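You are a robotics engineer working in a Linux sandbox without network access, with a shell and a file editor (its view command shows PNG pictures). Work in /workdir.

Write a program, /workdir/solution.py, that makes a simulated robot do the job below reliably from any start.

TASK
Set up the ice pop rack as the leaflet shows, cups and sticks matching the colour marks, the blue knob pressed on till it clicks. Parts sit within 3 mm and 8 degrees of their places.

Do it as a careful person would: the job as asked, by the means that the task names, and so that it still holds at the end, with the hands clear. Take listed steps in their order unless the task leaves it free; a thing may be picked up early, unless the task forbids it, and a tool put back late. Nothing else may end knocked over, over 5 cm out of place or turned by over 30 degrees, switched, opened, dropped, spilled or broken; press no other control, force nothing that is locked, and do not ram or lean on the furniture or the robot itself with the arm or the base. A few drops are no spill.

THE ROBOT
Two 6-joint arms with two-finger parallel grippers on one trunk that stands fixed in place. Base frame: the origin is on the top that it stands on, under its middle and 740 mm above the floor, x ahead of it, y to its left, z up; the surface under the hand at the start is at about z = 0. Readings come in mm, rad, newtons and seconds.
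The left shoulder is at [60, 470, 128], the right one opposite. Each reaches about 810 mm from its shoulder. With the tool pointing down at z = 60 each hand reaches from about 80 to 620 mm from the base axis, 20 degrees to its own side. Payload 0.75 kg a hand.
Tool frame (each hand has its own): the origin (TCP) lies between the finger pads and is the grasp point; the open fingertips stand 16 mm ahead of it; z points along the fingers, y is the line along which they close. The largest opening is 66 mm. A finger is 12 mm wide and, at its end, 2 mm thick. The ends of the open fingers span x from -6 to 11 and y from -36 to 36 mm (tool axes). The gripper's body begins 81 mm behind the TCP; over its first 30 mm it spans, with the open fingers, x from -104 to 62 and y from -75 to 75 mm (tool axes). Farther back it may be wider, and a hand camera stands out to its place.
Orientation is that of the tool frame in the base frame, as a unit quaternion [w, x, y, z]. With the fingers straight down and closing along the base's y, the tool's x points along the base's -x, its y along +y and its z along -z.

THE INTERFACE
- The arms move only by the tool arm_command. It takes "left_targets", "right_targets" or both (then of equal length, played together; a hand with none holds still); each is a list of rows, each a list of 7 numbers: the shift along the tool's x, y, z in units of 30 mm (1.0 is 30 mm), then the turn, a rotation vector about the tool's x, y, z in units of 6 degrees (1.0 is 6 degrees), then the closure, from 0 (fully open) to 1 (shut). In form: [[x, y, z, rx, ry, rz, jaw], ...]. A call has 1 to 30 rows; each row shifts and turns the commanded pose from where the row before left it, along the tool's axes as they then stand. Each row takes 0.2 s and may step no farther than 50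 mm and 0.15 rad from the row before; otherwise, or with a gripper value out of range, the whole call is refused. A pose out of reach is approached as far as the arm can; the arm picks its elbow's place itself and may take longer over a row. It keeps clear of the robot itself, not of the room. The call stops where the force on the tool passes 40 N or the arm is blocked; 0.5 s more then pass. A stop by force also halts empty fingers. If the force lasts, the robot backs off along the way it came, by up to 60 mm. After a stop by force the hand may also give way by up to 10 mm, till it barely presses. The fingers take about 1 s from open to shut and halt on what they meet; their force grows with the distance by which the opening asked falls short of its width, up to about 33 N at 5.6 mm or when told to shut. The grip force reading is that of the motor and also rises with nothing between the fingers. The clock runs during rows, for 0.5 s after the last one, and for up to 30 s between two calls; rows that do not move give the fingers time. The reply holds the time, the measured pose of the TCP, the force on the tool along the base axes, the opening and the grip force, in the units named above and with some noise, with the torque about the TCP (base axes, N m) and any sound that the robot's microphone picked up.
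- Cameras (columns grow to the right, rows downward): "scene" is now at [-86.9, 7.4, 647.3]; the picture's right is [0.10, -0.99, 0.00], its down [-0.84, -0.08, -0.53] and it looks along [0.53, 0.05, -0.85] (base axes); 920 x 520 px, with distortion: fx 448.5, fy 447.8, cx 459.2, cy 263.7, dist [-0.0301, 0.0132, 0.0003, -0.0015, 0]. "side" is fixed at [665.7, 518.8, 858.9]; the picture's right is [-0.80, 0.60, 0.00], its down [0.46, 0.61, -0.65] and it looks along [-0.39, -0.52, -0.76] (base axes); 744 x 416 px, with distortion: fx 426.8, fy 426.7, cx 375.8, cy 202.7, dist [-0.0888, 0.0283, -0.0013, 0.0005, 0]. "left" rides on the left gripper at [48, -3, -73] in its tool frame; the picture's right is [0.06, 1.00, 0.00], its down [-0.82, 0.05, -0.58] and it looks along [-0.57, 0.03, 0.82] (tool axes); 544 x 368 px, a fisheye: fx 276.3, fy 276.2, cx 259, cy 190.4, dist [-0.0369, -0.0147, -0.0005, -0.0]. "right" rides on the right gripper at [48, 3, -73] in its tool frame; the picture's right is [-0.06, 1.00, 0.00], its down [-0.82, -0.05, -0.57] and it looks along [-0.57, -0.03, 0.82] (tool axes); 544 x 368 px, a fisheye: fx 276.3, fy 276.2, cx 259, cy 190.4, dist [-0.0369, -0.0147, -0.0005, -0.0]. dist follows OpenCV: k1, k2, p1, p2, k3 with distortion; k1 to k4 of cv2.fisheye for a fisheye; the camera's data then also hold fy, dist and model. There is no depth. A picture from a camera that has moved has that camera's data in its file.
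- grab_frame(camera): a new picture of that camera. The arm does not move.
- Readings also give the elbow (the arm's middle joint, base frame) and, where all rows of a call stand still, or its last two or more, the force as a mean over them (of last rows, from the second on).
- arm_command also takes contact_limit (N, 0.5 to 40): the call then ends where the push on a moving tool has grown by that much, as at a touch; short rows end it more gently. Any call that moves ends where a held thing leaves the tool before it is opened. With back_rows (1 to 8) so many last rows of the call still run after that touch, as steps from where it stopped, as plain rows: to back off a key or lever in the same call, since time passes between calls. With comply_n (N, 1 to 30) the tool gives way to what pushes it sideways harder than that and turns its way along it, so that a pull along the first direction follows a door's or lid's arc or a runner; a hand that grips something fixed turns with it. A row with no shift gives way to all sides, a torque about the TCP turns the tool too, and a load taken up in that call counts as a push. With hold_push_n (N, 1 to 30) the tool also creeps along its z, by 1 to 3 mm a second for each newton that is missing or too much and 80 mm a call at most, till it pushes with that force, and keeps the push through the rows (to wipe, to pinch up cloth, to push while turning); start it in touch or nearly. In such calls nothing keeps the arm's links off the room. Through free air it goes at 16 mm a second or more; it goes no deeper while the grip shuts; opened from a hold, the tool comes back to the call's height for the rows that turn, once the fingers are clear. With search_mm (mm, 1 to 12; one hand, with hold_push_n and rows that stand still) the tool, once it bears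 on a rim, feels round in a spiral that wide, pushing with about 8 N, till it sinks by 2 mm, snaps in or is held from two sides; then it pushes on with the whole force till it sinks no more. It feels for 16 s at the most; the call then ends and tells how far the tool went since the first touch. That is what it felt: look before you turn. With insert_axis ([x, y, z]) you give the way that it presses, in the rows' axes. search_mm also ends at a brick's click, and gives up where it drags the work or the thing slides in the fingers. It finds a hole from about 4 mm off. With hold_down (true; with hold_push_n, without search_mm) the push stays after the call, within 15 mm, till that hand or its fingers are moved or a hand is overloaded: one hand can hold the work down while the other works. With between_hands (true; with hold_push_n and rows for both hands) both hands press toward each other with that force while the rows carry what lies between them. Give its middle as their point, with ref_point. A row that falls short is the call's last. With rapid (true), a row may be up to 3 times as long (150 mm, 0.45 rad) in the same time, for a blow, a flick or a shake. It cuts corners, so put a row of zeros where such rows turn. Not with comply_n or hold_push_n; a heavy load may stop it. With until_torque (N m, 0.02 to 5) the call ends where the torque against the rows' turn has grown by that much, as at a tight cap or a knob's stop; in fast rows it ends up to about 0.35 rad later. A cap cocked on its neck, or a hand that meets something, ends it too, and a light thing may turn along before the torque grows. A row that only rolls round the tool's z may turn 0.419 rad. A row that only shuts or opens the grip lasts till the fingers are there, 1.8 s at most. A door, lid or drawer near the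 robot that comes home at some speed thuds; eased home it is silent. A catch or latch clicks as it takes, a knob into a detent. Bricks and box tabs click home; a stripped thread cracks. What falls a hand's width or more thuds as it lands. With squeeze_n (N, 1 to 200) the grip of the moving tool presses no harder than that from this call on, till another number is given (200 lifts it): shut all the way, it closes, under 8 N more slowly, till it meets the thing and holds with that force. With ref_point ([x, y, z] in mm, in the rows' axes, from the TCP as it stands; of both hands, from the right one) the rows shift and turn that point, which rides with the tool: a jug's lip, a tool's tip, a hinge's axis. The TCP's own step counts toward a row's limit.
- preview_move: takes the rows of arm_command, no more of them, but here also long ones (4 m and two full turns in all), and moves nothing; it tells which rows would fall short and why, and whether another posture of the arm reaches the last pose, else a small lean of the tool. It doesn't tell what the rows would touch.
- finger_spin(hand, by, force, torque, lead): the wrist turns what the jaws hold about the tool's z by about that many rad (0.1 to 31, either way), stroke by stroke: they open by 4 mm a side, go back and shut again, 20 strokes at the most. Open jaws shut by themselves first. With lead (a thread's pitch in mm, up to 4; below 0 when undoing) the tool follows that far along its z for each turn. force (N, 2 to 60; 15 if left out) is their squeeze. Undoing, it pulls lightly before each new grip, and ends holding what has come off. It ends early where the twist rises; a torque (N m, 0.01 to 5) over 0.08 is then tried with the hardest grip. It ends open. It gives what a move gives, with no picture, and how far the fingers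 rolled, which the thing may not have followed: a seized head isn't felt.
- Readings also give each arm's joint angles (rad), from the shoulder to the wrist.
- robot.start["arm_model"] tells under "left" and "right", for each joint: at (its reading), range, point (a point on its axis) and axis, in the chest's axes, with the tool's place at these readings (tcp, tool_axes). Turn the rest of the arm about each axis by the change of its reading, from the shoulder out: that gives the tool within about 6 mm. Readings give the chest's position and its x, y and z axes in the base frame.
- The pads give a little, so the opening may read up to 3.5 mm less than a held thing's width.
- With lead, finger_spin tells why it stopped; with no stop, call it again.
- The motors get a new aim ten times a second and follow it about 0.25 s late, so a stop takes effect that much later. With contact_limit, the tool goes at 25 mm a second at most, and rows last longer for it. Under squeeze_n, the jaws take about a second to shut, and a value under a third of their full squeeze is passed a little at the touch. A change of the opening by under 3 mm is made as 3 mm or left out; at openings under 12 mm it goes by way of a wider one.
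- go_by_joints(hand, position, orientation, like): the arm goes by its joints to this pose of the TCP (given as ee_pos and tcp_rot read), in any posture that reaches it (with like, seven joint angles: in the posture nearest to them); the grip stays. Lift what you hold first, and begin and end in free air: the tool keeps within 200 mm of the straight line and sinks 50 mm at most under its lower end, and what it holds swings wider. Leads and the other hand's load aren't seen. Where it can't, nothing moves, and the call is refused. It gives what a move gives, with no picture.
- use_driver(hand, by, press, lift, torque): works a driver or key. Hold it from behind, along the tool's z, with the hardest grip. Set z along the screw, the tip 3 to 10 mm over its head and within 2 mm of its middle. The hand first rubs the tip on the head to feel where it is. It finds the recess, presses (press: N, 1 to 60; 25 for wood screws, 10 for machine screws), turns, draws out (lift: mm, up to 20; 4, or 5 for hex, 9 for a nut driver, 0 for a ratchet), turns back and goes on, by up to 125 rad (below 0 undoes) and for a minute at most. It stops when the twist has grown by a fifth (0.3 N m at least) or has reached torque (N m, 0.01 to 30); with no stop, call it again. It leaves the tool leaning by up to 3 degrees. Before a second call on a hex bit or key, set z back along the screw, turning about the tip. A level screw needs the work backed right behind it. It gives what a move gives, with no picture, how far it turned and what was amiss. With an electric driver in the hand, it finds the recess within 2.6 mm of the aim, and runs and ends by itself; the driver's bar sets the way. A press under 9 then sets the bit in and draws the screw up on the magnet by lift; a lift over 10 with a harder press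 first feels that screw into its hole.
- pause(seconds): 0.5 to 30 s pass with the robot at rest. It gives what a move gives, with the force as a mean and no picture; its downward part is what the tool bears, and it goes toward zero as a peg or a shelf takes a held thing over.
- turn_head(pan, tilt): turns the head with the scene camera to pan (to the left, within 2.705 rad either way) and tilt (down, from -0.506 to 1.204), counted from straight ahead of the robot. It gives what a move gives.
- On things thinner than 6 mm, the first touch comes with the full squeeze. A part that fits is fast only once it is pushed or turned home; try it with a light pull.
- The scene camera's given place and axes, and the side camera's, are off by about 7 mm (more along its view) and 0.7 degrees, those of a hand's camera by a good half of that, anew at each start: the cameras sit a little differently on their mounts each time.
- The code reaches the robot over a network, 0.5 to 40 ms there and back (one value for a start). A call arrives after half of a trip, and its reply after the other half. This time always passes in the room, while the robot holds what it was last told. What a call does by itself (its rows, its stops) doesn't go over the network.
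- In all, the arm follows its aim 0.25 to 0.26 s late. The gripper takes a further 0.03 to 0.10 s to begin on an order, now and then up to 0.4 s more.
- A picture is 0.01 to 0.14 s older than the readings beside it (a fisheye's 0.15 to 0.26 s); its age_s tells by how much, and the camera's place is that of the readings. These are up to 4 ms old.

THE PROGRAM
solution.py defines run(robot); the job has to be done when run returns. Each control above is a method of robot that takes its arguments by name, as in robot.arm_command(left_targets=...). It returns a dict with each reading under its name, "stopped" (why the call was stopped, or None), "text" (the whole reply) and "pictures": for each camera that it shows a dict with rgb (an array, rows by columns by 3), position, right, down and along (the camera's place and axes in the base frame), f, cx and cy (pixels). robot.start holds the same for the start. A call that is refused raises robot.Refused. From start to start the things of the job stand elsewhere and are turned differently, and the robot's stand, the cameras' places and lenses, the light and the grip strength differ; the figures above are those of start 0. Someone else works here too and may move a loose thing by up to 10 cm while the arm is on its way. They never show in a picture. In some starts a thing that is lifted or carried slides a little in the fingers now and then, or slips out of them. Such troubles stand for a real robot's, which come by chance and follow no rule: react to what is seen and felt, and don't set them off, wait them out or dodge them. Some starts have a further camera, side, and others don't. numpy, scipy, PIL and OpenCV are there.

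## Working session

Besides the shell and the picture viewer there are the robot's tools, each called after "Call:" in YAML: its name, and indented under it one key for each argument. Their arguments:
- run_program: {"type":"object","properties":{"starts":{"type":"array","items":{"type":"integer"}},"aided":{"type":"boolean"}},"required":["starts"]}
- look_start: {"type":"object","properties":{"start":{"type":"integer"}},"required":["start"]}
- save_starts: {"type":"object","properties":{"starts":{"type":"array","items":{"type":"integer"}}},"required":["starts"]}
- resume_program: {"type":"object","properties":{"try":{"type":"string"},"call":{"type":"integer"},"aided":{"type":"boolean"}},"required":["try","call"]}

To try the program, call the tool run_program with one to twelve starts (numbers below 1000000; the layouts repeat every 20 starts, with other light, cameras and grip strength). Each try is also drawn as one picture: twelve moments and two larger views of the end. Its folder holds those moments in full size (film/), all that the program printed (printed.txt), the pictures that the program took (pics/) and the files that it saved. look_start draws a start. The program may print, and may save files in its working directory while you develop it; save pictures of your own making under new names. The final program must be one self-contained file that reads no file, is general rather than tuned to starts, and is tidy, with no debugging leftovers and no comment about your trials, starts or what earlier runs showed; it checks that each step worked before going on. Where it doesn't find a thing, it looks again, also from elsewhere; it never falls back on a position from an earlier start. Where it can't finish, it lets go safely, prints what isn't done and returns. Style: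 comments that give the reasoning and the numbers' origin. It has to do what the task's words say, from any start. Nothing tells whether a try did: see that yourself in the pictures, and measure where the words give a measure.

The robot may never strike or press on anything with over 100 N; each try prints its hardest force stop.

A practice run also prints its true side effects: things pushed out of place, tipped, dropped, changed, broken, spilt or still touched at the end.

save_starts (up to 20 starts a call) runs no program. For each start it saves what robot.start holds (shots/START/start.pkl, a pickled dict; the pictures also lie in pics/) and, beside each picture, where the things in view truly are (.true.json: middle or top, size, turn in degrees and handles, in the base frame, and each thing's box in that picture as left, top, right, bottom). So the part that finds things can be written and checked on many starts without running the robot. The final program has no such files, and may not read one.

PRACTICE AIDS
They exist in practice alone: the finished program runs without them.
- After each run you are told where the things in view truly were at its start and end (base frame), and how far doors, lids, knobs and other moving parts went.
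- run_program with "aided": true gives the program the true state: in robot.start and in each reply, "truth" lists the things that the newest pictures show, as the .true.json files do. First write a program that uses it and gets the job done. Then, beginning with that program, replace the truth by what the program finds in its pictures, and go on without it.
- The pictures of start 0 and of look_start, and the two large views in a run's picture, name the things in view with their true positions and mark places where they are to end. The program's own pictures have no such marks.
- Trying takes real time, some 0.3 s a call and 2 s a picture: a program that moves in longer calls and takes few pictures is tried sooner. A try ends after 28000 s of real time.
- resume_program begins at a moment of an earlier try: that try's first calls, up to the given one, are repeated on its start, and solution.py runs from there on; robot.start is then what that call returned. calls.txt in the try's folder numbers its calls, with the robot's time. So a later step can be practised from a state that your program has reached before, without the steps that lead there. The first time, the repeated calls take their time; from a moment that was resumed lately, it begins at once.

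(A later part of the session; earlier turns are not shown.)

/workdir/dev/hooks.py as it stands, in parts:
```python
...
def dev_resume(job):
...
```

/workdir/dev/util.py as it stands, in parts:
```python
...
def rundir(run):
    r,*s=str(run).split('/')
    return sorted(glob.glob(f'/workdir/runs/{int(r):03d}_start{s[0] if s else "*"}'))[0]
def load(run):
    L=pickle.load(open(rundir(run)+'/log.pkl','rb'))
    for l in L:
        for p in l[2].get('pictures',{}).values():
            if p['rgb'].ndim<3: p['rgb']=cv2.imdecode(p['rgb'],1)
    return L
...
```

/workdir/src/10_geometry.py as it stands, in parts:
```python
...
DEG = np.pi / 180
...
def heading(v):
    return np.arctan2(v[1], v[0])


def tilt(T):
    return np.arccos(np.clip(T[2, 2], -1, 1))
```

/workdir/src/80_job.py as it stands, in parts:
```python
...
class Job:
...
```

Call:
run_program:
  starts: [2,8,9,10,11,12,14,17,18,19,3,16]
  aided: true

```text
start 2: the program ran to its end; ended at 934 s after 665 calls; force stops 0; side effects: none; picture: runs/014_start2/film.png
truly, at the start (base frame, mm): red ice pop cup middle [144.0, 19.0, 37.0], turned 144.0 degrees; red ice pop stick middle [297.0, -425.0, 48.0], turned -96.0 degrees; yellow ice pop cup middle [140.0, 308.0, 37.0], turned -103.0 degrees; yellow ice pop stick middle [480.0, -240.0, 48.0], turned -102.0 degrees; green ice pop cup middle [492.0, 143.0, 37.0], turned -107.0 degrees; green ice pop stick middle [307.0, -322.0, 48.0], turned -96.0 degrees; yellow ice pop cup middle [339.0, 420.0, 37.0], turned 98.0 degrees; yellow ice pop stick middle [302.0, -373.0, 48.0], turned -96.0 degrees; green ice pop cup middle [177.0, 134.0, 37.0], turned 150.0 degrees; green ice pop stick middle [459.0, -342.0, 48.0], turned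 -102.0 degrees; red ice pop cup middle [480.0, -13.0, 37.0], turned 171.0 degrees; red ice pop stick middle [470.0, -291.0, 48.0], turned -102.0 degrees; stick guide middle [268.0, -41.0, 18.0], turned -93.0 degrees; lock knob middle [429.0, -414.0, 13.0], turned 104.0 degrees; cup rest middle [385.0, 255.0, 33.0], turned -90.0 degrees; cup rest middle [270.0, 255.0, 33.0], turned -90.0 degrees
truly, at the end (base frame, mm): red ice pop cup middle [381.0, 59.0, 49.0], turned -90.0 degrees; red ice pop stick middle [381.0, -159.0, 80.0], turned -90.0 degrees; yellow ice pop cup middle [380.0, -82.0, 49.0], turned -90.0 degrees; yellow ice pop stick middle [381.0, 19.0, 80.0], turned -91.0 degrees; green ice pop cup middle [381.0, -18.0, 49.0], turned 90.0 degrees; green ice pop stick middle [382.0, -19.0, 80.0], turned -90.0 degrees; yellow ice pop cup middle [381.0, 19.0, 49.0], turned 90.0 degrees; yellow ice pop stick middle [382.0, -82.0, 80.0], turned -90.0 degrees; green ice pop cup middle [381.0, -121.0, 49.0], turned 90.0 degrees; green ice pop stick middle [381.0, -121.0, 80.0], turned -90.0 degrees; red ice pop cup middle [380.0, -158.0, 49.0], turned 90.0 degrees; red ice pop stick middle [381.0, 56.0, 80.0], turned -90.0 degrees; stick guide middle [381.0, -51.0, 90.0], turned -90.0 degrees; lock knob middle [380.0, -50.0, 108.0], turned 103.0 degrees; stick rest middle [302.0, -373.0, 31.0], turned -96.0 degrees; cup rest middle [270.0, 255.0, 33.0], turned -90.0 degrees
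The rack is set up.

start 8: the program ran to its end; ended at 715 s after 528 calls; force stops 0; side effects: none; picture: runs/014_start8/film.png
truly, at the start (base frame, mm): red ice pop cup middle [473.0, -94.0, 37.0], turned 21.0 degrees; red ice pop stick middle [252.0, -416.0, 48.0], turned -98.0 degrees; yellow ice pop cup middle [448.0, 422.0, 37.0], turned 152.0 degrees; yellow ice pop stick middle [409.0, -306.0, 48.0], turned -75.0 degrees; green ice pop cup middle [156.0, 131.0, 37.0], turned -44.0 degrees; green ice pop stick middle [266.0, -313.0, 48.0], turned -98.0 degrees; yellow ice pop cup middle [478.0, 212.0, 37.0], turned 1.0 degrees; yellow ice pop stick middle [259.0, -364.0, 48.0], turned -98.0 degrees; green ice pop cup middle [367.0, 435.0, 37.0], turned 44.0 degrees; green ice pop stick middle [437.0, -407.0, 48.0], turned -75.0 degrees; red ice pop cup middle [75.0, 241.0, 37.0], turned -98.0 degrees; red ice pop stick middle [423.0, -356.0, 48.0], turned -75.0 degrees; stick guide middle [250.0, -71.0, 18.0], turned -93.0 degrees; lock knob middle [118.0, -79.0, 13.0], turned -13.0 degrees; wooden rest middle [250.0, -71.0, 7.0], turned -93.0 degrees; stick rest middle [259.0, -364.0, 31.0], turned -98.0 degrees
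truly, at the end (base frame, mm): red ice pop cup middle [380.0, -158.0, 49.0], turned 90.0 degrees; red ice pop stick middle [381.0, -158.0, 80.0], turned -90.0 degrees; yellow ice pop cup middle [380.0, 19.0, 49.0], turned -90.0 degrees; yellow ice pop stick middle [380.0, 20.0, 80.0], turned -93.0 degrees; green ice pop cup middle [380.0, -120.0, 49.0], turned -92.0 degrees; green ice pop stick middle [380.0, -17.0, 80.0], turned -89.0 degrees; yellow ice pop cup middle [380.0, -83.0, 49.0], turned -90.0 degrees; yellow ice pop stick middle [380.0, -82.0, 80.0], turned -90.0 degrees; green ice pop cup middle [381.0, -19.0, 49.0], turned 90.0 degrees; green ice pop stick middle [380.0, -120.0, 80.0], turned 89.0 degrees; red ice pop cup middle [380.0, 58.0, 49.0], turned -90.0 degrees; red ice pop stick middle [380.0, 58.0, 80.0], turned -91.0 degrees; stick guide middle [381.0, -50.0, 90.0], turned -90.0 degrees; lock knob middle [380.0, -50.0, 108.0], turned -56.0 degrees; stick rest middle [257.0, -366.0, 31.0], turned -98.0 degrees; stick rest middle [423.0, -357.0, 31.0], turned -75.0 degrees
The rack is set up.

start 9: the program ran to its end; ended at 713 s after 556 calls; force stops 0; side effects: none; picture: runs/014_start9/film.png
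truly, at the start (base frame, mm): red ice pop cup middle [83.0, 85.0, 37.0], turned 33.0 degrees; red ice pop stick middle [239.0, -385.0, 48.0], turned -89.0 degrees; yellow ice pop cup middle [155.0, 364.0, 37.0], turned 123.0 degrees; yellow ice pop stick middle [433.0, -297.0, 48.0], turned -91.0 degrees; green ice pop cup middle [152.0, -94.0, 37.0], turned 174.0 degrees; green ice pop stick middle [237.0, -281.0, 48.0], turned -89.0 degrees; yellow ice pop cup middle [478.0, 397.0, 37.0], turned 152.0 degrees; yellow ice pop stick middle [238.0, -333.0, 48.0], turned -89.0 degrees; green ice pop cup middle [191.0, 204.0, 37.0], turned -1.0 degrees; green ice pop stick middle [431.0, -401.0, 48.0], turned -91.0 degrees; red ice pop cup middle [458.0, -62.0, 37.0], turned 109.0 degrees; red ice pop stick middle [432.0, -349.0, 48.0], turned -91.0 degrees; stick guide middle [267.0, -6.0, 18.0], turned -90.0 degrees; lock knob middle [494.0, -465.0, 13.0], turned 60.0 degrees; stick rest middle [238.0, -333.0, 31.0], turned -89.0 degrees; stick rest middle [432.0, -349.0, 31.0], turned -91.0 degrees
truly, at the end (base frame, mm): red ice pop cup middle [380.0, 58.0, 49.0], turned 90.0 degrees; red ice pop stick middle [378.0, -160.0, 80.0], turned -90.0 degrees; yellow ice pop cup middle [380.0, -81.0, 49.0], turned -90.0 degrees; yellow ice pop stick middle [379.0, 19.0, 80.0], turned -91.0 degrees; green ice pop cup middle [381.0, -121.0, 49.0], turned -90.0 degrees; green ice pop stick middle [379.0, -19.0, 80.0], turned -92.0 degrees; yellow ice pop cup middle [380.0, 19.0, 49.0], turned -90.0 degrees; yellow ice pop stick middle [379.0, -83.0, 80.0], turned -90.0 degrees; green ice pop cup middle [381.0, -18.0, 49.0], turned 90.0 degrees; green ice pop stick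 middle [379.0, -121.0, 80.0], turned -83.0 degrees; red ice pop cup middle [380.0, -158.0, 49.0], turned -90.0 degrees; red ice pop stick middle [379.0, 57.0, 80.0], turned -92.0 degrees; stick guide middle [379.0, -51.0, 90.0], turned -90.0 degrees; lock knob middle [380.0, -50.0, 108.0], turned 128.0 degrees; stick rest middle [236.0, -333.0, 31.0], turned -89.0 degrees; stick rest middle [430.0, -348.0, 31.0], turned -91.0 degrees
The rack is set up.

start 10: the program ran to its end; ended at 402 s after 254 calls; force stops 0; side effects: none; picture: runs/014_start10/film.png
truly, at the start (base frame, mm): red ice pop cup middle [445.0, 105.0, 37.0], turned 2.0 degrees; red ice pop stick middle [257.0, -420.0, 48.0], turned -81.0 degrees; yellow ice pop cup middle [117.0, 100.0, 37.0], turned -116.0 degrees; yellow ice pop stick middle [426.0, -296.0, 48.0], turned -118.0 degrees; green ice pop cup middle [560.0, 307.0, 37.0], turned -30.0 degrees; green ice pop stick middle [240.0, -318.0, 48.0], turned -81.0 degrees; yellow ice pop cup middle [226.0, 433.0, 37.0], turned -138.0 degrees; yellow ice pop stick middle [249.0, -369.0, 48.0], turned -81.0 degrees; green ice pop cup middle [486.0, 330.0, 37.0], turned 47.0 degrees; green ice pop stick middle [378.0, -388.0, 48.0], turned -118.0 degrees; red ice pop cup middle [94.0, 211.0, 37.0], turned -132.0 degrees; red ice pop stick middle [402.0, -342.0, 48.0], turned -118.0 degrees; stick guide middle [272.0, -91.0, 18.0], turned -93.0 degrees; lock knob middle [117.0, -50.0, 13.0], turned 2.0 degrees; cup rest middle [385.0, 255.0, 33.0], turned -90.0 degrees; cup rest middle [270.0, 255.0, 33.0], turned -90.0 degrees
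truly, at the end (base frame, mm): red ice pop cup middle [380.0, -159.0, 49.0], turned -90.0 degrees; red ice pop stick middle [257.0, -420.0, 48.0], turned -81.0 degrees; yellow ice pop cup middle [380.0, -81.0, 49.0], turned -90.0 degrees; yellow ice pop stick middle [426.0, -296.0, 48.0], turned -118.0 degrees; green ice pop cup middle [381.0, -120.0, 49.0], turned -90.0 degrees; green ice pop stick middle [240.0, -318.0, 48.0], turned -81.0 degrees; yellow ice pop cup middle [379.0, 20.0, 49.0], turned -90.0 degrees; yellow ice pop stick middle [249.0, -369.0, 48.0], turned -81.0 degrees; green ice pop cup middle [380.0, -18.0, 49.0], turned -92.0 degrees; green ice pop stick middle [378.0, -388.0, 48.0], turned -118.0 degrees; red ice pop cup middle [381.0, 58.0, 49.0], turned -91.0 degrees; red ice pop stick middle [402.0, -342.0, 48.0], turned -118.0 degrees; stick guide middle [272.0, -91.0, 18.0], turned -93.0 degrees; lock knob middle [117.0, -50.0, 13.0], turned 2.0 degrees; stick rest middle [249.0, -369.0, 31.0], turned -81.0 degrees; stick rest middle [402.0, -342.0, 31.0], turned -118.0 degrees
Not finished: no grasp takes the guide to its place. Not in place: the red stick, the yellow stick, the green stick, the red stick, the yellow stick, the green stick, the guide, the knob.

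start 11: the program ran to its end; ended at 731 s after 518 calls; force stops 1, the hardest at 40 N; side effects: none; picture: runs/014_start11/film.png
truly, at the start (base frame, mm): red ice pop cup middle [361.0, 136.0, 38.0], turned -92.0 degrees; red ice pop stick middle [277.0, -380.0, 48.0], turned -103.0 degrees; yellow ice pop cup middle [346.0, 454.0, 37.0], turned -71.0 degrees; yellow ice pop stick middle [413.0, -334.0, 48.0], turned -75.0 degrees; green ice pop cup middle [485.0, -15.0, 37.0], turned -123.0 degrees; green ice pop stick middle [301.0, -279.0, 48.0], turned -103.0 degrees; yellow ice pop cup middle [160.0, 338.0, 37.0], turned -178.0 degrees; yellow ice pop stick middle [289.0, -330.0, 48.0], turned -103.0 degrees; green ice pop cup middle [121.0, 116.0, 37.0], turned 56.0 degrees; green ice pop stick middle [440.0, -435.0, 48.0], turned -75.0 degrees; red ice pop cup middle [471.0, 139.0, 37.0], turned 165.0 degrees; red ice pop stick middle [426.0, -385.0, 48.0], turned -75.0 degrees; stick guide middle [263.0, -65.0, 18.0], turned -95.0 degrees; lock knob middle [488.0, -110.0, 13.0], turned -147.0 degrees; stick rest middle [289.0, -330.0, 31.0], turned -103.0 degrees; stick rest middle [426.0, -385.0, 31.0], turned -75.0 degrees
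truly, at the end (base frame, mm): red ice pop cup middle [381.0, -157.0, 49.0], turned -90.0 degrees; red ice pop stick middle [380.0, 58.0, 80.0], turned -90.0 degrees; yellow ice pop cup middle [381.0, 20.0, 49.0], turned 91.0 degrees; yellow ice pop stick middle [380.0, -82.0, 80.0], turned -90.0 degrees; green ice pop cup middle [381.0, -120.0, 49.0], turned -90.0 degrees; green ice pop stick middle [379.0, -18.0, 80.0], turned -91.0 degrees; yellow ice pop cup middle [380.0, -83.0, 49.0], turned -90.0 degrees; yellow ice pop stick middle [380.0, 19.0, 80.0], turned -90.0 degrees; green ice pop cup middle [379.0, -18.0, 49.0], turned 89.0 degrees; green ice pop stick middle [379.0, -120.0, 80.0], turned 90.0 degrees; red ice pop cup middle [380.0, 58.0, 49.0], turned 90.0 degrees; red ice pop stick middle [378.0, -160.0, 80.0], turned -90.0 degrees; stick guide middle [380.0, -51.0, 90.0], turned -90.0 degrees; lock knob middle [380.0, -50.0, 108.0], turned 144.0 degrees; stick rest middle [287.0, -328.0, 31.0], turned -103.0 degrees; stick rest middle [425.0, -385.0, 31.0], turned -75.0 degrees
The rack is set up.

start 12: the program ran to its end; ended at 360 s after 235 calls; force stops 0; side effects: none; picture: runs/014_start12/film.png
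truly, at the start (base frame, mm): red ice pop cup middle [370.0, 289.0, 41.0], turned -90.0 degrees; red ice pop stick middle [273.0, -406.0, 48.0], turned -96.0 degrees; yellow ice pop cup middle [65.0, 259.0, 37.0], turned 11.0 degrees; yellow ice pop stick middle [530.0, -284.0, 48.0], turned -118.0 degrees; green ice pop cup middle [479.0, 245.0, 37.0], turned -22.0 degrees; green ice pop stick middle [285.0, -303.0, 48.0], turned -96.0 degrees; yellow ice pop cup middle [480.0, 60.0, 37.0], turned 140.0 degrees; yellow ice pop stick middle [279.0, -354.0, 48.0], turned -96.0 degrees; green ice pop cup middle [251.0, 114.0, 37.0], turned -168.0 degrees; green ice pop stick middle [481.0, -376.0, 48.0], turned -118.0 degrees; red ice pop cup middle [181.0, 144.0, 37.0], turned 126.0 degrees; red ice pop stick middle [506.0, -330.0, 48.0], turned -118.0 degrees; stick guide middle [275.0, -94.0, 18.0], turned -93.0 degrees; lock knob middle [103.0, -193.0, 13.0], turned 74.0 degrees; stick rest middle [279.0, -354.0, 31.0], turned -96.0 degrees; stick rest middle [506.0, -330.0, 31.0], turned -118.0 degrees
truly, at the end (base frame, mm): red ice pop cup middle [370.0, 289.0, 41.0], turned -90.0 degrees; red ice pop stick middle [273.0, -406.0, 48.0], turned -96.0 degrees; yellow ice pop cup middle [380.0, 19.0, 49.0], turned -90.0 degrees; yellow ice pop stick middle [530.0, -284.0, 48.0], turned -118.0 degrees; green ice pop cup middle [381.0, -18.0, 49.0], turned -90.0 degrees; green ice pop stick middle [285.0, -303.0, 48.0], turned -96.0 degrees; yellow ice pop cup middle [381.0, -83.0, 49.0], turned 90.0 degrees; yellow ice pop stick middle [279.0, -354.0, 48.0], turned -96.0 degrees; green ice pop cup middle [381.0, -119.0, 49.0], turned -90.0 degrees; green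 ice pop stick middle [481.0, -376.0, 48.0], turned -118.0 degrees; red ice pop cup middle [380.0, 58.0, 49.0], turned 89.0 degrees; red ice pop stick middle [506.0, -330.0, 48.0], turned -118.0 degrees; stick guide middle [275.0, -94.0, 18.0], turned -93.0 degrees; lock knob middle [103.0, -193.0, 13.0], turned 74.0 degrees; stick rest middle [279.0, -354.0, 31.0], turned -96.0 degrees; cup rest middle [270.0, 255.0, 33.0], turned -90.0 degrees
Not finished: no grasp takes the red cup to its place. Not in place: the red cup, the red stick, the yellow stick, the green stick, the red stick, the yellow stick, the green stick, the guide, the knob.

start 14: the program ran to its end; ended at 721 s after 547 calls; force stops 0; side effects: none; picture: runs/014_start14/film.png
truly, at the start (base frame, mm): red ice pop cup middle [446.0, 42.0, 37.0], turned -46.0 degrees; red ice pop stick middle [277.0, -347.0, 48.0], turned -90.0 degrees; yellow ice pop cup middle [485.0, 421.0, 37.0], turned 11.0 degrees; yellow ice pop stick middle [410.0, -211.0, 48.0], turned -80.0 degrees; green ice pop cup middle [421.0, 247.0, 37.0], turned -13.0 degrees; green ice pop stick middle [277.0, -243.0, 48.0], turned -90.0 degrees; yellow ice pop cup middle [408.0, 544.0, 37.0], turned 175.0 degrees; yellow ice pop stick middle [277.0, -295.0, 48.0], turned -90.0 degrees; green ice pop cup middle [91.0, 83.0, 37.0], turned -2.0 degrees; green ice pop stick middle [428.0, -314.0, 48.0], turned -80.0 degrees; red ice pop cup middle [8.0, 277.0, 37.0], turned -49.0 degrees; red ice pop stick middle [419.0, -263.0, 48.0], turned -80.0 degrees; stick guide middle [214.0, 15.0, 18.0], turned -87.0 degrees; lock knob middle [110.0, -60.0, 13.0], turned 59.0 degrees; stick rest middle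 [419.0, -263.0, 31.0], turned -80.0 degrees; stick rest middle [277.0, -295.0, 31.0], turned -90.0 degrees
truly, at the end (base frame, mm): red ice pop cup middle [331.0, -58.0, 49.0], turned -90.0 degrees; red ice pop stick middle [330.0, -60.0, 80.0], turned -90.0 degrees; yellow ice pop cup middle [331.0, 17.0, 49.0], turned -90.0 degrees; yellow ice pop stick middle [331.0, 120.0, 80.0], turned -90.0 degrees; green ice pop cup middle [331.0, 82.0, 49.0], turned -90.0 degrees; green ice pop stick middle [330.0, 82.0, 80.0], turned -90.0 degrees; yellow ice pop cup middle [330.0, 120.0, 49.0], turned 90.0 degrees; yellow ice pop stick middle [331.0, 16.0, 80.0], turned -90.0 degrees; green ice pop cup middle [330.0, -20.0, 49.0], turned 90.0 degrees; green ice pop stick middle [331.0, -21.0, 80.0], turned -90.0 degrees; red ice pop cup middle [330.0, 158.0, 49.0], turned -90.0 degrees; red ice pop stick middle [331.0, 157.0, 80.0], turned -91.0 degrees; stick guide middle [331.0, 49.0, 90.0], turned -90.0 degrees; lock knob middle [330.0, 50.0, 108.0], turned 82.0 degrees; cup rest middle [220.0, 355.0, 33.0], turned -90.0 degrees; cup rest middle [335.0, 355.0, 33.0], turned -90.0 degrees
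The rack is set up.

start 17: the program ran to its end; ended at 326 s after 208 calls; force stops 0; side effects: none; picture: runs/014_start17/film.png
truly, at the start (base frame, mm): red ice pop cup middle [411.0, 294.0, 37.0], turned 11.0 degrees; red ice pop stick middle [233.0, -321.0, 48.0], turned -79.0 degrees; yellow ice pop cup middle [408.0, 478.0, 37.0], turned 151.0 degrees; yellow ice pop stick middle [365.0, -237.0, 48.0], turned -97.0 degrees; green ice pop cup middle [426.0, -73.0, 37.0], turned -102.0 degrees; green ice pop stick middle [213.0, -219.0, 48.0], turned -79.0 degrees; yellow ice pop cup middle [92.0, 102.0, 37.0], turned -141.0 degrees; yellow ice pop stick middle [223.0, -270.0, 48.0], turned -79.0 degrees; green ice pop cup middle [448.0, 373.0, 37.0], turned 122.0 degrees; green ice pop stick middle [352.0, -340.0, 48.0], turned -97.0 degrees; red ice pop cup middle [92.0, 233.0, 37.0], turned -69.0 degrees; red ice pop stick middle [359.0, -289.0, 48.0], turned -97.0 degrees; stick guide middle [217.0, -4.0, 18.0], turned -84.0 degrees; lock knob middle [133.0, -92.0, 13.0], turned 12.0 degrees; stick rest middle [359.0, -289.0, 31.0], turned -97.0 degrees; stick rest middle [223.0, -270.0, 31.0], turned -79.0 degrees
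truly, at the end (base frame, mm): red ice pop cup middle [331.0, 108.0, 49.0], turned -90.0 degrees; red ice pop stick middle [233.0, -321.0, 48.0], turned -79.0 degrees; yellow ice pop cup middle [330.0, 70.0, 49.0], turned 90.0 degrees; yellow ice pop stick middle [365.0, -237.0, 48.0], turned -97.0 degrees; green ice pop cup middle [330.0, -70.0, 49.0], turned -90.0 degrees; green ice pop stick middle [213.0, -219.0, 48.0], turned -79.0 degrees; yellow ice pop cup middle [331.0, -32.0, 49.0], turned -90.0 degrees; yellow ice pop stick middle [223.0, -270.0, 48.0], turned -79.0 degrees; green ice pop cup middle [331.0, 32.0, 49.0], turned 90.0 degrees; green ice pop stick middle [352.0, -340.0, 48.0], turned -97.0 degrees; red ice pop cup middle [331.0, -109.0, 49.0], turned 90.0 degrees; red ice pop stick middle [359.0, -289.0, 48.0], turned -97.0 degrees; stick guide middle [217.0, -4.0, 18.0], turned -84.0 degrees; lock knob middle [133.0, -92.0, 13.0], turned 12.0 degrees; cup rest middle [220.0, 305.0, 33.0], turned -90.0 degrees; cup rest middle [335.0, 305.0, 33.0], turned -90.0 degrees
Not finished: no grasp takes the guide to its place. Not in place: the red stick, the yellow stick, the green stick, the red stick, the yellow stick, the green stick, the guide, the knob.

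start 18: the program ran to its end; ended at 861 s after 650 calls; force stops 0; side effects: none; picture: runs/014_start18/film.png
truly, at the start (base frame, mm): red ice pop cup middle [479.0, 366.0, 37.0], turned -19.0 degrees; red ice pop stick middle [326.0, -325.0, 48.0], turned -78.0 degrees; yellow ice pop cup middle [127.0, 155.0, 37.0], turned -27.0 degrees; yellow ice pop stick middle [429.0, -214.0, 48.0], turned -89.0 degrees; green ice pop cup middle [261.0, 509.0, 37.0], turned 83.0 degrees; green ice pop stick middle [305.0, -223.0, 48.0], turned -78.0 degrees; yellow ice pop cup middle [506.0, 138.0, 37.0], turned 108.0 degrees; yellow ice pop stick middle [315.0, -274.0, 48.0], turned -78.0 degrees; green ice pop cup middle [149.0, 281.0, 37.0], turned 172.0 degrees; green ice pop stick middle [430.0, -318.0, 48.0], turned -89.0 degrees; red ice pop cup middle [413.0, 234.0, 38.0], turned 96.0 degrees; red ice pop stick middle [429.0, -266.0, 48.0], turned -89.0 degrees; stick guide middle [251.0, 67.0, 18.0], turned -91.0 degrees; lock knob middle [165.0, -213.0, 13.0], turned -177.0 degrees; stick rest middle [315.0, -274.0, 31.0], turned -78.0 degrees; stick rest middle [429.0, -266.0, 31.0], turned -89.0 degrees
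truly, at the end (base frame, mm): red ice pop cup middle [381.0, 159.0, 49.0], turned -90.0 degrees; red ice pop stick middle [380.0, -58.0, 80.0], turned -89.0 degrees; yellow ice pop cup middle [381.0, 120.0, 49.0], turned -90.0 degrees; yellow ice pop stick middle [380.0, 119.0, 80.0], turned -89.0 degrees; green ice pop cup middle [381.0, 81.0, 49.0], turned -90.0 degrees; green ice pop stick middle [379.0, 81.0, 80.0], turned -91.0 degrees; yellow ice pop cup middle [380.0, 18.0, 49.0], turned -91.0 degrees; yellow ice pop stick middle [379.0, 17.0, 80.0], turned -90.0 degrees; green ice pop cup middle [381.0, -21.0, 49.0], turned -90.0 degrees; green ice pop stick middle [380.0, -20.0, 80.0], turned -90.0 degrees; red ice pop cup middle [381.0, -59.0, 49.0], turned -90.0 degrees; red ice pop stick middle [379.0, 158.0, 80.0], turned -90.0 degrees; stick guide middle [380.0, 49.0, 90.0], turned -90.0 degrees; lock knob middle [380.0, 50.0, 108.0], turned -133.0 degrees; cup rest middle [270.0, 355.0, 33.0], turned -90.0 degrees; cup rest middle [385.0, 355.0, 33.0], turned -90.0 degrees
The rack is set up.

start 19: the program ran to its end; ended at 857 s after 628 calls; force stops 0; side effects: none; picture: runs/014_start19/film.png
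truly, at the start (base frame, mm): red ice pop cup middle [493.0, 225.0, 37.0], turned -144.0 degrees; red ice pop stick middle [325.0, -341.0, 48.0], turned -81.0 degrees; yellow ice pop cup middle [123.0, 13.0, 37.0], turned -12.0 degrees; yellow ice pop stick middle [473.0, -246.0, 48.0], turned -98.0 degrees; green ice pop cup middle [450.0, 116.0, 37.0], turned -110.0 degrees; green ice pop stick middle [309.0, -238.0, 48.0], turned -81.0 degrees; yellow ice pop cup middle [191.0, 301.0, 37.0], turned -5.0 degrees; yellow ice pop stick middle [317.0, -290.0, 48.0], turned -81.0 degrees; green ice pop cup middle [230.0, 466.0, 37.0], turned 34.0 degrees; green ice pop stick middle [458.0, -349.0, 48.0], turned -98.0 degrees; red ice pop cup middle [143.0, 218.0, 37.0], turned -18.0 degrees; red ice pop stick middle [465.0, -297.0, 48.0], turned -98.0 degrees; stick guide middle [244.0, 20.0, 18.0], turned -94.0 degrees; lock knob middle [503.0, 3.0, 13.0], turned -123.0 degrees; cup rest middle [385.0, 305.0, 33.0], turned -90.0 degrees; cup rest middle [270.0, 305.0, 33.0], turned -90.0 degrees
truly, at the end (base frame, mm): red ice pop cup middle [381.0, 109.0, 49.0], turned 90.0 degrees; red ice pop stick middle [381.0, -107.0, 80.0], turned -90.0 degrees; yellow ice pop cup middle [381.0, -32.0, 49.0], turned -90.0 degrees; yellow ice pop stick middle [380.0, 71.0, 80.0], turned -93.0 degrees; green ice pop cup middle [380.0, -71.0, 49.0], turned -90.0 degrees; green ice pop stick middle [380.0, 33.0, 80.0], turned -95.0 degrees; yellow ice pop cup middle [380.0, 70.0, 49.0], turned -90.0 degrees; yellow ice pop stick middle [381.0, -31.0, 80.0], turned -90.0 degrees; green ice pop cup middle [380.0, 31.0, 49.0], turned -90.0 degrees; green ice pop stick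 middle [382.0, -69.0, 80.0], turned -90.0 degrees; red ice pop cup middle [381.0, -107.0, 49.0], turned 90.0 degrees; red ice pop stick middle [380.0, 108.0, 80.0], turned -90.0 degrees; stick guide middle [381.0, 1.0, 90.0], turned -90.0 degrees; lock knob middle [380.0, 0.0, 108.0], turned -76.0 degrees; cup rest middle [270.0, 305.0, 33.0], turned -90.0 degrees; stick rest middle [318.0, -287.0, 31.0], turned -81.0 degrees
The rack is set up.

start 3: the program ran to its end; ended at 1021 s after 705 calls; force stops 0; side effects: none; picture: runs/014_start3/film.png
truly, at the start (base frame, mm): red ice pop cup middle [195.0, 329.0, 37.0], turned 173.0 degrees; red ice pop stick middle [253.0, -317.0, 48.0], turned -111.0 degrees; yellow ice pop cup middle [153.0, 166.0, 37.0], turned -55.0 degrees; yellow ice pop stick middle [548.0, -204.0, 48.0], turned -105.0 degrees; green ice pop cup middle [485.0, 44.0, 37.0], turned -133.0 degrees; green ice pop stick middle [290.0, -220.0, 48.0], turned -111.0 degrees; yellow ice pop cup middle [454.0, 241.0, 13.0], turned 36.0 degrees; yellow ice pop stick middle [272.0, -269.0, 48.0], turned -111.0 degrees; green ice pop cup middle [475.0, 361.0, 37.0], turned 72.0 degrees; green ice pop stick middle [521.0, -304.0, 48.0], turned -105.0 degrees; red ice pop cup middle [52.0, 151.0, 37.0], turned -28.0 degrees; red ice pop stick middle [534.0, -254.0, 48.0], turned -105.0 degrees; stick guide middle [274.0, 15.0, 18.0], turned -89.0 degrees; lock knob middle [417.0, -162.0, 13.0], turned -159.0 degrees; stick rest middle [272.0, -269.0, 31.0], turned -111.0 degrees; wooden rest middle [274.0, 15.0, 7.0], turned -89.0 degrees
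truly, at the end (base frame, mm): red ice pop cup middle [381.0, 158.0, 49.0], turned 90.0 degrees; red ice pop stick middle [379.0, -59.0, 80.0], turned -89.0 degrees; yellow ice pop cup middle [379.0, 18.0, 49.0], turned -90.0 degrees; yellow ice pop stick middle [380.0, 120.0, 80.0], turned -90.0 degrees; green ice pop cup middle [379.0, -20.0, 49.0], turned 89.0 degrees; green ice pop stick middle [379.0, 83.0, 80.0], turned -90.0 degrees; yellow ice pop cup middle [380.0, 120.0, 49.0], turned 89.0 degrees; yellow ice pop stick middle [380.0, 18.0, 80.0], turned -89.0 degrees; green ice pop cup middle [380.0, 81.0, 49.0], turned 90.0 degrees; green ice pop stick middle [379.0, -20.0, 80.0], turned -90.0 degrees; red ice pop cup middle [381.0, -59.0, 49.0], turned 90.0 degrees; red ice pop stick middle [379.0, 158.0, 80.0], turned -90.0 degrees; stick guide middle [379.0, 50.0, 90.0], turned -90.0 degrees; lock knob middle [380.0, 50.0, 108.0], turned -137.0 degrees; cup rest middle [270.0, 355.0, 33.0], turned -90.0 degrees; cup rest middle [385.0, 355.0, 33.0], turned -90.0 degrees
The rack is set up.

start 16: the program ran to its end; ended at 916 s after 719 calls; force stops 0; side effects: none; picture: runs/014_start16/film.png
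truly, at the start (base frame, mm): red ice pop cup middle [483.0, 229.0, 37.0], turned -80.0 degrees; red ice pop stick middle [227.0, -319.0, 48.0], turned -91.0 degrees; yellow ice pop cup middle [165.0, 257.0, 37.0], turned 28.0 degrees; yellow ice pop stick middle [540.0, -176.0, 48.0], turned -87.0 degrees; green ice pop cup middle [465.0, -77.0, 37.0], turned -169.0 degrees; green ice pop stick middle [229.0, -215.0, 48.0], turned -91.0 degrees; yellow ice pop cup middle [489.0, 330.0, 37.0], turned -2.0 degrees; yellow ice pop stick middle [228.0, -267.0, 48.0], turned -91.0 degrees; green ice pop cup middle [469.0, 481.0, 37.0], turned 113.0 degrees; green ice pop stick middle [546.0, -280.0, 48.0], turned -87.0 degrees; red ice pop cup middle [154.0, 161.0, 37.0], turned -116.0 degrees; red ice pop stick middle [543.0, -228.0, 48.0], turned -87.0 degrees; stick guide middle [255.0, 50.0, 18.0], turned -90.0 degrees; lock knob middle [320.0, -32.0, 13.0], turned 8.0 degrees; cup rest middle [270.0, 355.0, 33.0], turned -90.0 degrees; cup rest middle [385.0, 355.0, 33.0], turned -90.0 degrees
truly, at the end (base frame, mm): red ice pop cup middle [380.0, 158.0, 49.0], turned -90.0 degrees; red ice pop stick middle [381.0, -60.0, 80.0], turned -90.0 degrees; yellow ice pop cup middle [380.0, 17.0, 49.0], turned 90.0 degrees; yellow ice pop stick middle [381.0, 119.0, 80.0], turned -90.0 degrees; green ice pop cup middle [379.0, -20.0, 49.0], turned -90.0 degrees; green ice pop stick middle [381.0, 82.0, 80.0], turned -91.0 degrees; yellow ice pop cup middle [381.0, 120.0, 49.0], turned -90.0 degrees; yellow ice pop stick middle [380.0, 17.0, 80.0], turned -91.0 degrees; green ice pop cup middle [380.0, 82.0, 49.0], turned 89.0 degrees; green ice pop stick middle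 [381.0, -20.0, 80.0], turned -90.0 degrees; red ice pop cup middle [381.0, -59.0, 49.0], turned 90.0 degrees; red ice pop stick middle [382.0, 158.0, 80.0], turned -89.0 degrees; stick guide middle [381.0, 49.0, 90.0], turned -90.0 degrees; lock knob middle [380.0, 50.0, 108.0], turned -37.0 degrees; cup rest middle [270.0, 355.0, 33.0], turned -90.0 degrees; cup rest middle [385.0, 355.0, 33.0], turned -90.0 degrees
The rack is set up.
```

```bash
cd /workdir; for s in 10 12 17; do echo == $s; egrep "held back|CHECK FAILED|SLIPPED|no way|hunt|stop |REFUSED|lost \['|=====" runs/014_start$s/notes.txt | cut -c1-220; done; for d in runs/014_*; do echo $d held $(grep -c "held back" $d/notes.txt) carries $(grep -c "=====" $d/notes.txt) chk $(grep -c "CHECK F" $d/notes.txt) slip $(grep -c "SLIPPED" $d/notes.txt) hunt $(grep -c "hunt" $d/notes.txt); done
```

```text
== 10
[18 53s] ===== the red cup [ 94.21 211.15  36.03] 108 [('left', 52, 10, 1.4)]
[52 115s] ===== the yellow cup [225.11 434.48  35.73] 70 [('left', 52, -10, 1.5)]
[80 152s] ===== the green cup [483.85 332.14  36.43] 32 [('left', 52, 20, 1.8)]
[120 200s] ===== the yellow cup [117.68 100.98  36.  ] -32 [('right', 52, 10, 1.3)]
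[150 241s] ===== the green cup [559.03 311.15  37.34] -70 [('left', 52, 0, 0.0), ('right', 52, 0, 1.0)]
[171 277s] ===== the green cup [190.23  -1.2   34.9 ] -70 [('right', 52, 0, 1.0)]
[201 318s] ===== the red cup [444.68 106.87  36.45] -108 [('left', 52, 0, 0.1), ('right', 52, 0, 1.0)]
[221 355s] ===== the red cup [188.91  -0.92  35.06] -108 [('right', 52, 0, 1.0)]
== 12
[18 57s] ===== the red cup [179.44 141.7   36.  ] 108 [('left', 52, 10, 1.3)]
[48 124s] ===== the yellow cup [ 63.69 258.08  35.53] 70 [('left', 52, -10, 1.6)]
[67 153s] held back [-4.35  0.4  62.76] [7.9, -9.1, 12.9]
[76 161s] held back [ 0.62  6.98 63.54] [-5.7, 11.7, 8.0]
[85 169s] held back [-0.16 -3.56 62.77] [-6.0, 7.3, 9.8]
[94 176s] held back [ 4.87  0.63 63.18] [-11.9, 16.7, 3.0]
[103 184s] held back [-6.22  1.8  62.54] [-7.1, 8.7, 3.6]
[124 203s] ===== the green cup [477.98 242.41  35.28] 32 [('left', 52, 20, 1.7)]
[157 246s] ===== the yellow cup [476.86  57.26  36.46] -32 [('left', 52, 30, 3.1)]
[196 290s] ===== the green cup [249.93 110.17  36.98] -70 [('right', 52, -30, 3.0)]
== 17
[18 56s] ===== the red cup [415.75 290.07  36.54] 108 [('left', 52, 0, 1.0)]
[48 115s] ===== the yellow cup [413.82 475.19  36.52] 70 [('left', 52, 0, 1.0)]
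[78 153s] ===== the green cup [452.51 369.1   35.4 ] 32 [('left', 52, 0, 1.2)]
[110 192s] ===== the yellow cup [96.92 98.54 36.18] -32 [('right', 52, 10, 1.4)]
[142 236s] ===== the green cup [429.17 -76.89  36.65] -70 [('right', 52, 0, 1.2)]
[169 266s] ===== the red cup [ 97.64 229.99  35.94] -108 [('left', 52, -30, 3.6)]
runs/014_start10 held 0 carries 8 chk 0 slip 0 hunt 0
runs/014_start11 held 0 carries 15 chk 0 slip 0 hunt 0
runs/014_start12 held 5 carries 5 chk 0 slip 0 hunt 0
runs/014_start14 held 1 carries 15 chk 0 slip 0 hunt 0
runs/014_start16 held 11 carries 17 chk 0 slip 0 hunt 0
runs/014_start17 held 0 carries 6 chk 0 slip 0 hunt 0
runs/014_start18 held 4 carries 17 chk 0 slip 0 hunt 0
runs/014_start19 held 3 carries 18 chk 0 slip 0 hunt 0
runs/014_start2 held 4 carries 22 chk 0 slip 0 hunt 0
runs/014_start3 held 0 carries 22 chk 0 slip 2 hunt 0
runs/014_start8 held 2 carries 15 chk 0 slip 0 hunt 0
runs/014_start9 held 5 carries 14 chk 0 slip 0 hunt 0
```

View /workdir/runs/014_start12/film.png

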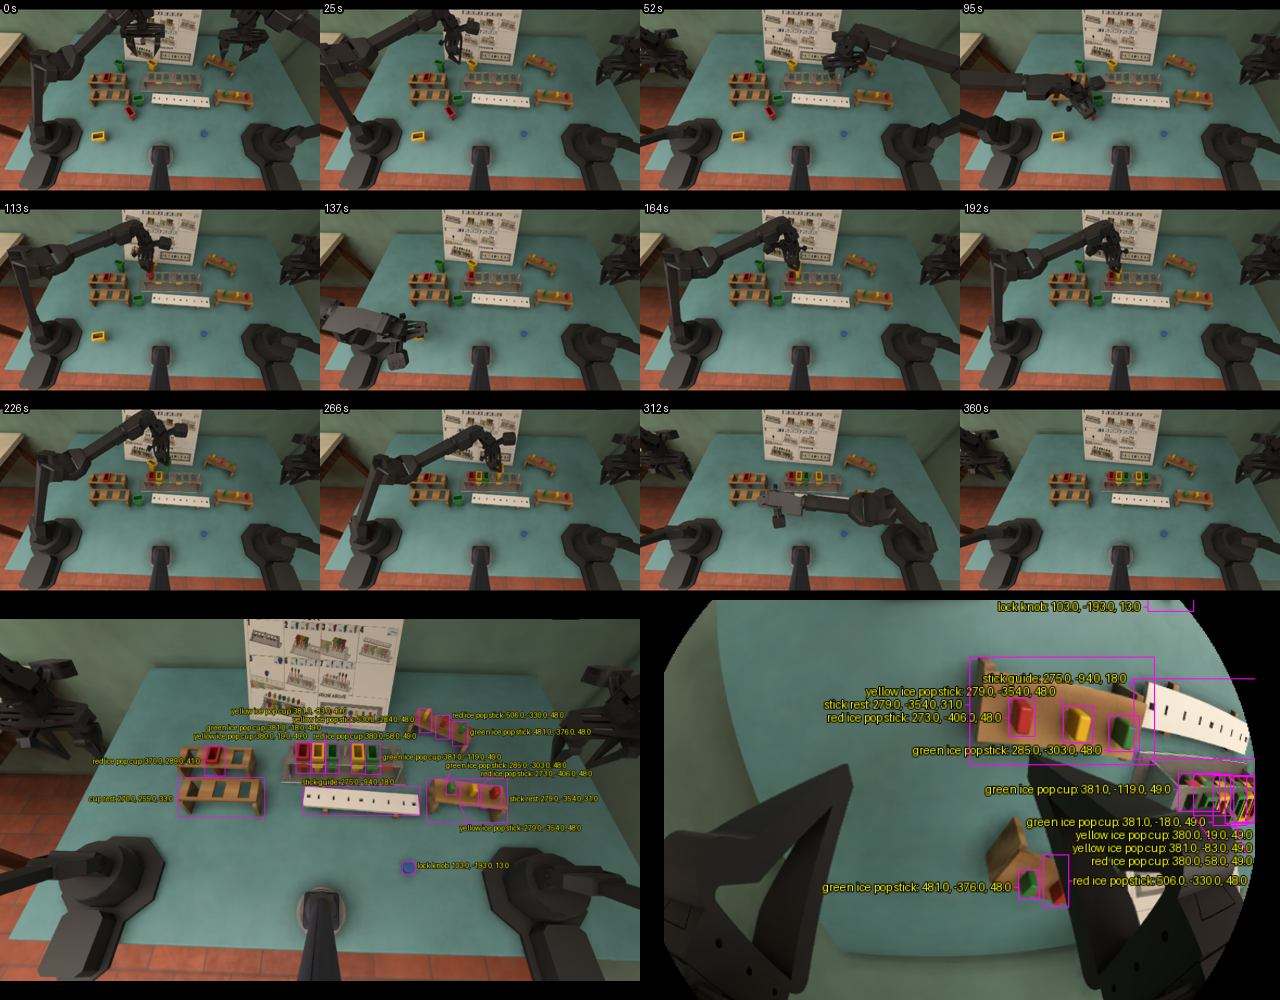

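```bash
cd /workdir/dev; cat t_plan.py; cat > state.py <<'EOF'
from lib import *
def state(run,call=None):
    S=pickle.load(open(rundir(run)+'/states.pkl','rb'));call=call or max(S)
    L=pickle.load(open(rundir(run)+'/log.pkl','rb'))
    class R: pass
    r=R();r.start=next(l[2] for l in L[:call+1][::-1] if 'left_ee_pos' in l[2])
    job=Job(r);import lib;lib.RESUME=S[call];dev_resume(job);del lib.RESUME
    return job
def dump(w):
    for t in [w.rack,w.leaflet,w.battens]+w.loose: print(' ',t,None if t.T is None else (t.middle,round(tilt(t.T)/DEG,1),round(heading(t.T[:,0])/DEG)),'home'*bool(t.home))
if __name__=='__main__':
    import sys
    dump(state(sys.argv[1],int(sys.argv[2]) if sys.argv[2:] else None).world)
EOF
for s in 10 12 17; do echo $s; python state.py 14/$s; done
```

```text
import sys,time
from lib import *
from t_survey import NAMES
RACKS={0:(327,-50),1:(378,-51),2:(380,-50),3:(380,50),4:(330,0),5:(380,-50),6:(380,-50),7:(330,-100),8:(380,-50),9:(380,-50),10:(380,-50),11:(380,-50),12:(380,-50),13:(380,-150),14:(330,50),15:(380,50),16:(380,50),17:(330,0),18:(380,50),19:(380,0)}
class Rb: 
    def __init__(s,st): s.start=st
def world(i):
    s=start(i);w=World()
    v=View(s['pictures']['scene'],[(STAND,np.eye(4))]+[b for h in SIDES for b in arm_bodies(h,joints_read(h,s),66)])
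    w.find_table(v);w.find_rack(v);w.find_leaflet(v);w.update(v);w.rack.T=pose((*RACKS[i],74))
    for t in w.pops+[w.knob,w.guide]: t.T=None
    for t in truth(i):
        k=next((v for n,v in NAMES.items() if t['name'].endswith(n)),None)
        if k is None: continue
        if 'rest' in k:
            x=min([x for x in w.rests if x.kind.name==k],key=lambda x:60 if x.T is None else norm(x.middle-t['centre']))
        else: x=next(x for x in w.loose if x.kind.name==k and x.T is None and (k not in('cup','stick') or t['name'].startswith(x.colour)))
        R=rot_z((t['yaw']-90)*DEG)@rot_x(t['tilt']*DEG);x.T=pose(t['centre']-R@x.kind.hull.middle,R)
    return w,[Arm(Rb(s),h) for h in SIDES]
if __name__=='__main__':
  for i in map(int,sys.argv[1:]):
    w,arms=world(i);out=[];t0=time.time()
    seats=[(CUP,c,y,12,w.rack) for c,y in zip(w.marks,SLOTS)]+[(GUIDE,'pale',0,20,w.rack),(KNOB,'blue',0,46,w.guide)]+[(STICK,c,y,48,w.guide) for c,y in zip(w.marks,SLOTS)]
    for kind,c,y,z,holder in seats:
        ts=[t for t in w.loose if t.kind is kind and t.colour==c and not t.home];T=w.rack.T@pose((0,y,z))
        t=max(ts,key=lambda t:t.middle[1])
        r=best_route(w,arms,t,Place(w,t,T,holder))
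        out.append(kind.name[0]+':'+('NONE' if not r else '>'.join(f"{c.arm.hand[0]}{c.grasp.width}@{c.grasp.lean/DEG:.0f}" for c in r)+f'({sum(c.cost for c in r):.0f})'))
        t.T=T;t.home=True
    print(i,f'{time.time()-t0:.0f}s',*out,flush=True)
10
  the rack (array([380.29, -47.81,  53.  ]), np.float64(0.0), 0) 
  the leaflet (array([588.54,   5.35, 136.38]), np.float64(0.7), 0) 
  the battens (array([273.66, -87.68,   7.  ]), np.float64(0.0), 177) 
  the cup rest (array([267.72, 253.22,  35.23]), np.float64(0.6), 1) 
  the stick rest (array([ 251.49, -368.41,   29.61]), np.float64(0.2), 9) 
  the cup rest (array([383.1 , 258.21,  35.08]), np.float64(0.4), 0) 
  the stick rest (array([ 403.72, -339.76,   30.42]), np.float64(0.2), 153) 
  the guide (array([273.71, -87.64,  16.02]), np.float64(1.0), 177) 
  the red cup (array([379.65,  60.18,  49.  ]), np.float64(0.0), 0) home
  the yellow cup (array([379.87,  22.18,  49.  ]), np.float64(0.0), 0) home
  the green cup (array([380.1 , -15.81,  49.  ]), np.float64(0.0), 0) home
  the red cup (array([ 380.93, -155.81,   49.  ]), np.float64(0.0), 0) home
  the yellow cup (array([380.48, -79.81,  49.  ]), np.float64(0.0), 0) home
  the green cup (array([ 380.71, -117.81,   49.  ]), np.float64(0.0), 0) home
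  the red stick (array([ 260.2 , -419.73,   46.93]), np.float64(0.0), 8) 
  the yellow stick (array([ 251.66, -368.15,   46.55]), np.float64(0.0), 9) 
  the green stick (array([ 243.37, -317.18,   46.48]), np.float64(0.0), 9) 
  the red stick (array([ 404.08, -340.28,   47.37]), np.float64(0.0), 153) 
  the yellow stick (array([ 428.38, -294.14,   47.33]), np.float64(0.1), 149) 
  the green stick (array([ 380.27, -386.31,   47.53]), np.float64(0.0), 153) 
  the knob (array([120.23, -50.48,  17.69]), np.float64(0.0), -1) 
12
  the rack (array([376.93, -52.76,  53.  ]), np.float64(0.0), 0) 
  the leaflet (array([646.98,  17.67, 131.54]), np.float64(0.2), -5) 
  the battens (array([271.91, -95.85,   7.  ]), np.float64(0.0), 176) 
  the cup rest (array([269.94, 251.77,  31.37]), np.float64(0.6), 180) 
  the stick rest (array([ 275.2 , -357.12,   29.98]), np.float64(0.5), -7) 
  the cup rest (array([368.27, 285.9 ,  31.73]), np.float64(0.1), 0) 
  the stick rest (array([ 500.88, -332.8 ,   30.61]), np.float64(0.2), 152) 
  the guide (array([271.93, -95.85,  18.38]), np.float64(0.2), 176) 
  the red cup (array([377.24,  55.24,  49.  ]), np.float64(0.0), 0) home
  the yellow cup (array([377.13,  17.24,  49.  ]), np.float64(0.0), 0) home
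  the green cup (array([ 376.74, -122.76,   49.  ]), np.float64(0.0), 0) home
  the red cup (array([371.41, 287.54,  36.45]), np.float64(0.4), 0) 
  the yellow cup (array([376.84, -84.76,  49.  ]), np.float64(0.0), 0) home
  the green cup (array([377.02, -20.76,  49.  ]), np.float64(0.0), 0) home
  the red stick (array([ 269.71, -409.09,   47.32]), np.float64(0.0), -7) 
  the yellow stick (array([ 275.67, -357.12,   46.94]), np.float64(0.0), -7) 
  the green stick (array([ 281.81, -305.78,   46.72]), np.float64(0.0), -7) 
  the red stick (array([ 501.22, -332.97,   47.54]), np.float64(0.0), 151) 
  the yellow stick (array([ 525.56, -287.15,   47.7 ]), np.float64(0.1), 158) 
  the green stick (array([ 477.47, -379.23,   47.54]), np.float64(0.1), 151) 
  the knob (array([  99.36, -194.8 ,   13.36]), np.float64(0.0), 0) 
17
  the rack (array([333.92,  -3.71,  53.  ]), np.float64(0.0), 0) 
  the leaflet (array([621.99,  75.  , 137.07]), np.float64(0.9), 10) 
  the battens (array([222.89,  -7.75,   7.  ]), np.float64(0.0), 6) 
  the cup rest (array([224.69, 299.89,  35.68]), np.float64(0.2), 0) 
  the stick rest (array([ 227.41, -273.58,   28.5 ]), np.float64(0.0), 11) 
  the cup rest (array([340.56, 303.36,  32.57]), np.float64(0.9), 0) 
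  the stick rest (array([ 362.63, -292.07,   29.28]), np.float64(0.2), 173) 
  the guide (array([222.94,  -7.76,  13.75]), np.float64(0.8), 6) 
  the red cup (array([ 333.69, -111.71,   49.  ]), np.float64(0.0), 0) home
  the yellow cup (array([333.85, -35.71,  49.  ]), np.float64(0.0), 0) home
  the green cup (array([333.77, -73.71,  49.  ]), np.float64(0.0), 0) home
  the red cup (array([334.14, 104.29,  49.  ]), np.float64(0.0), 0) home
  the yellow cup (array([334.06,  66.29,  49.  ]), np.float64(0.0), 0) home
  the green cup (array([333.98,  28.29,  49.  ]), np.float64(0.0), 0) home
  the red stick (array([ 237.64, -324.89,   45.48]), np.float64(0.0), 10) 
  the yellow stick (array([ 227.36, -273.52,   45.35]), np.float64(0.0), 12) 
  the green stick (array([ 217.92, -222.9 ,   45.47]), np.float64(0.0), 12) 
  the red stick (array([ 362.95, -292.46,   46.29]), np.float64(0.0), 173) 
  the yellow stick (array([ 369.61, -240.27,   46.54]), np.float64(0.0), 172) 
  the green stick (array([ 356.39, -343.87,   46.27]), np.float64(0.0), 172) 
  the knob (array([136.57, -95.22,  13.21]), np.float64(0.0), 0) 
```

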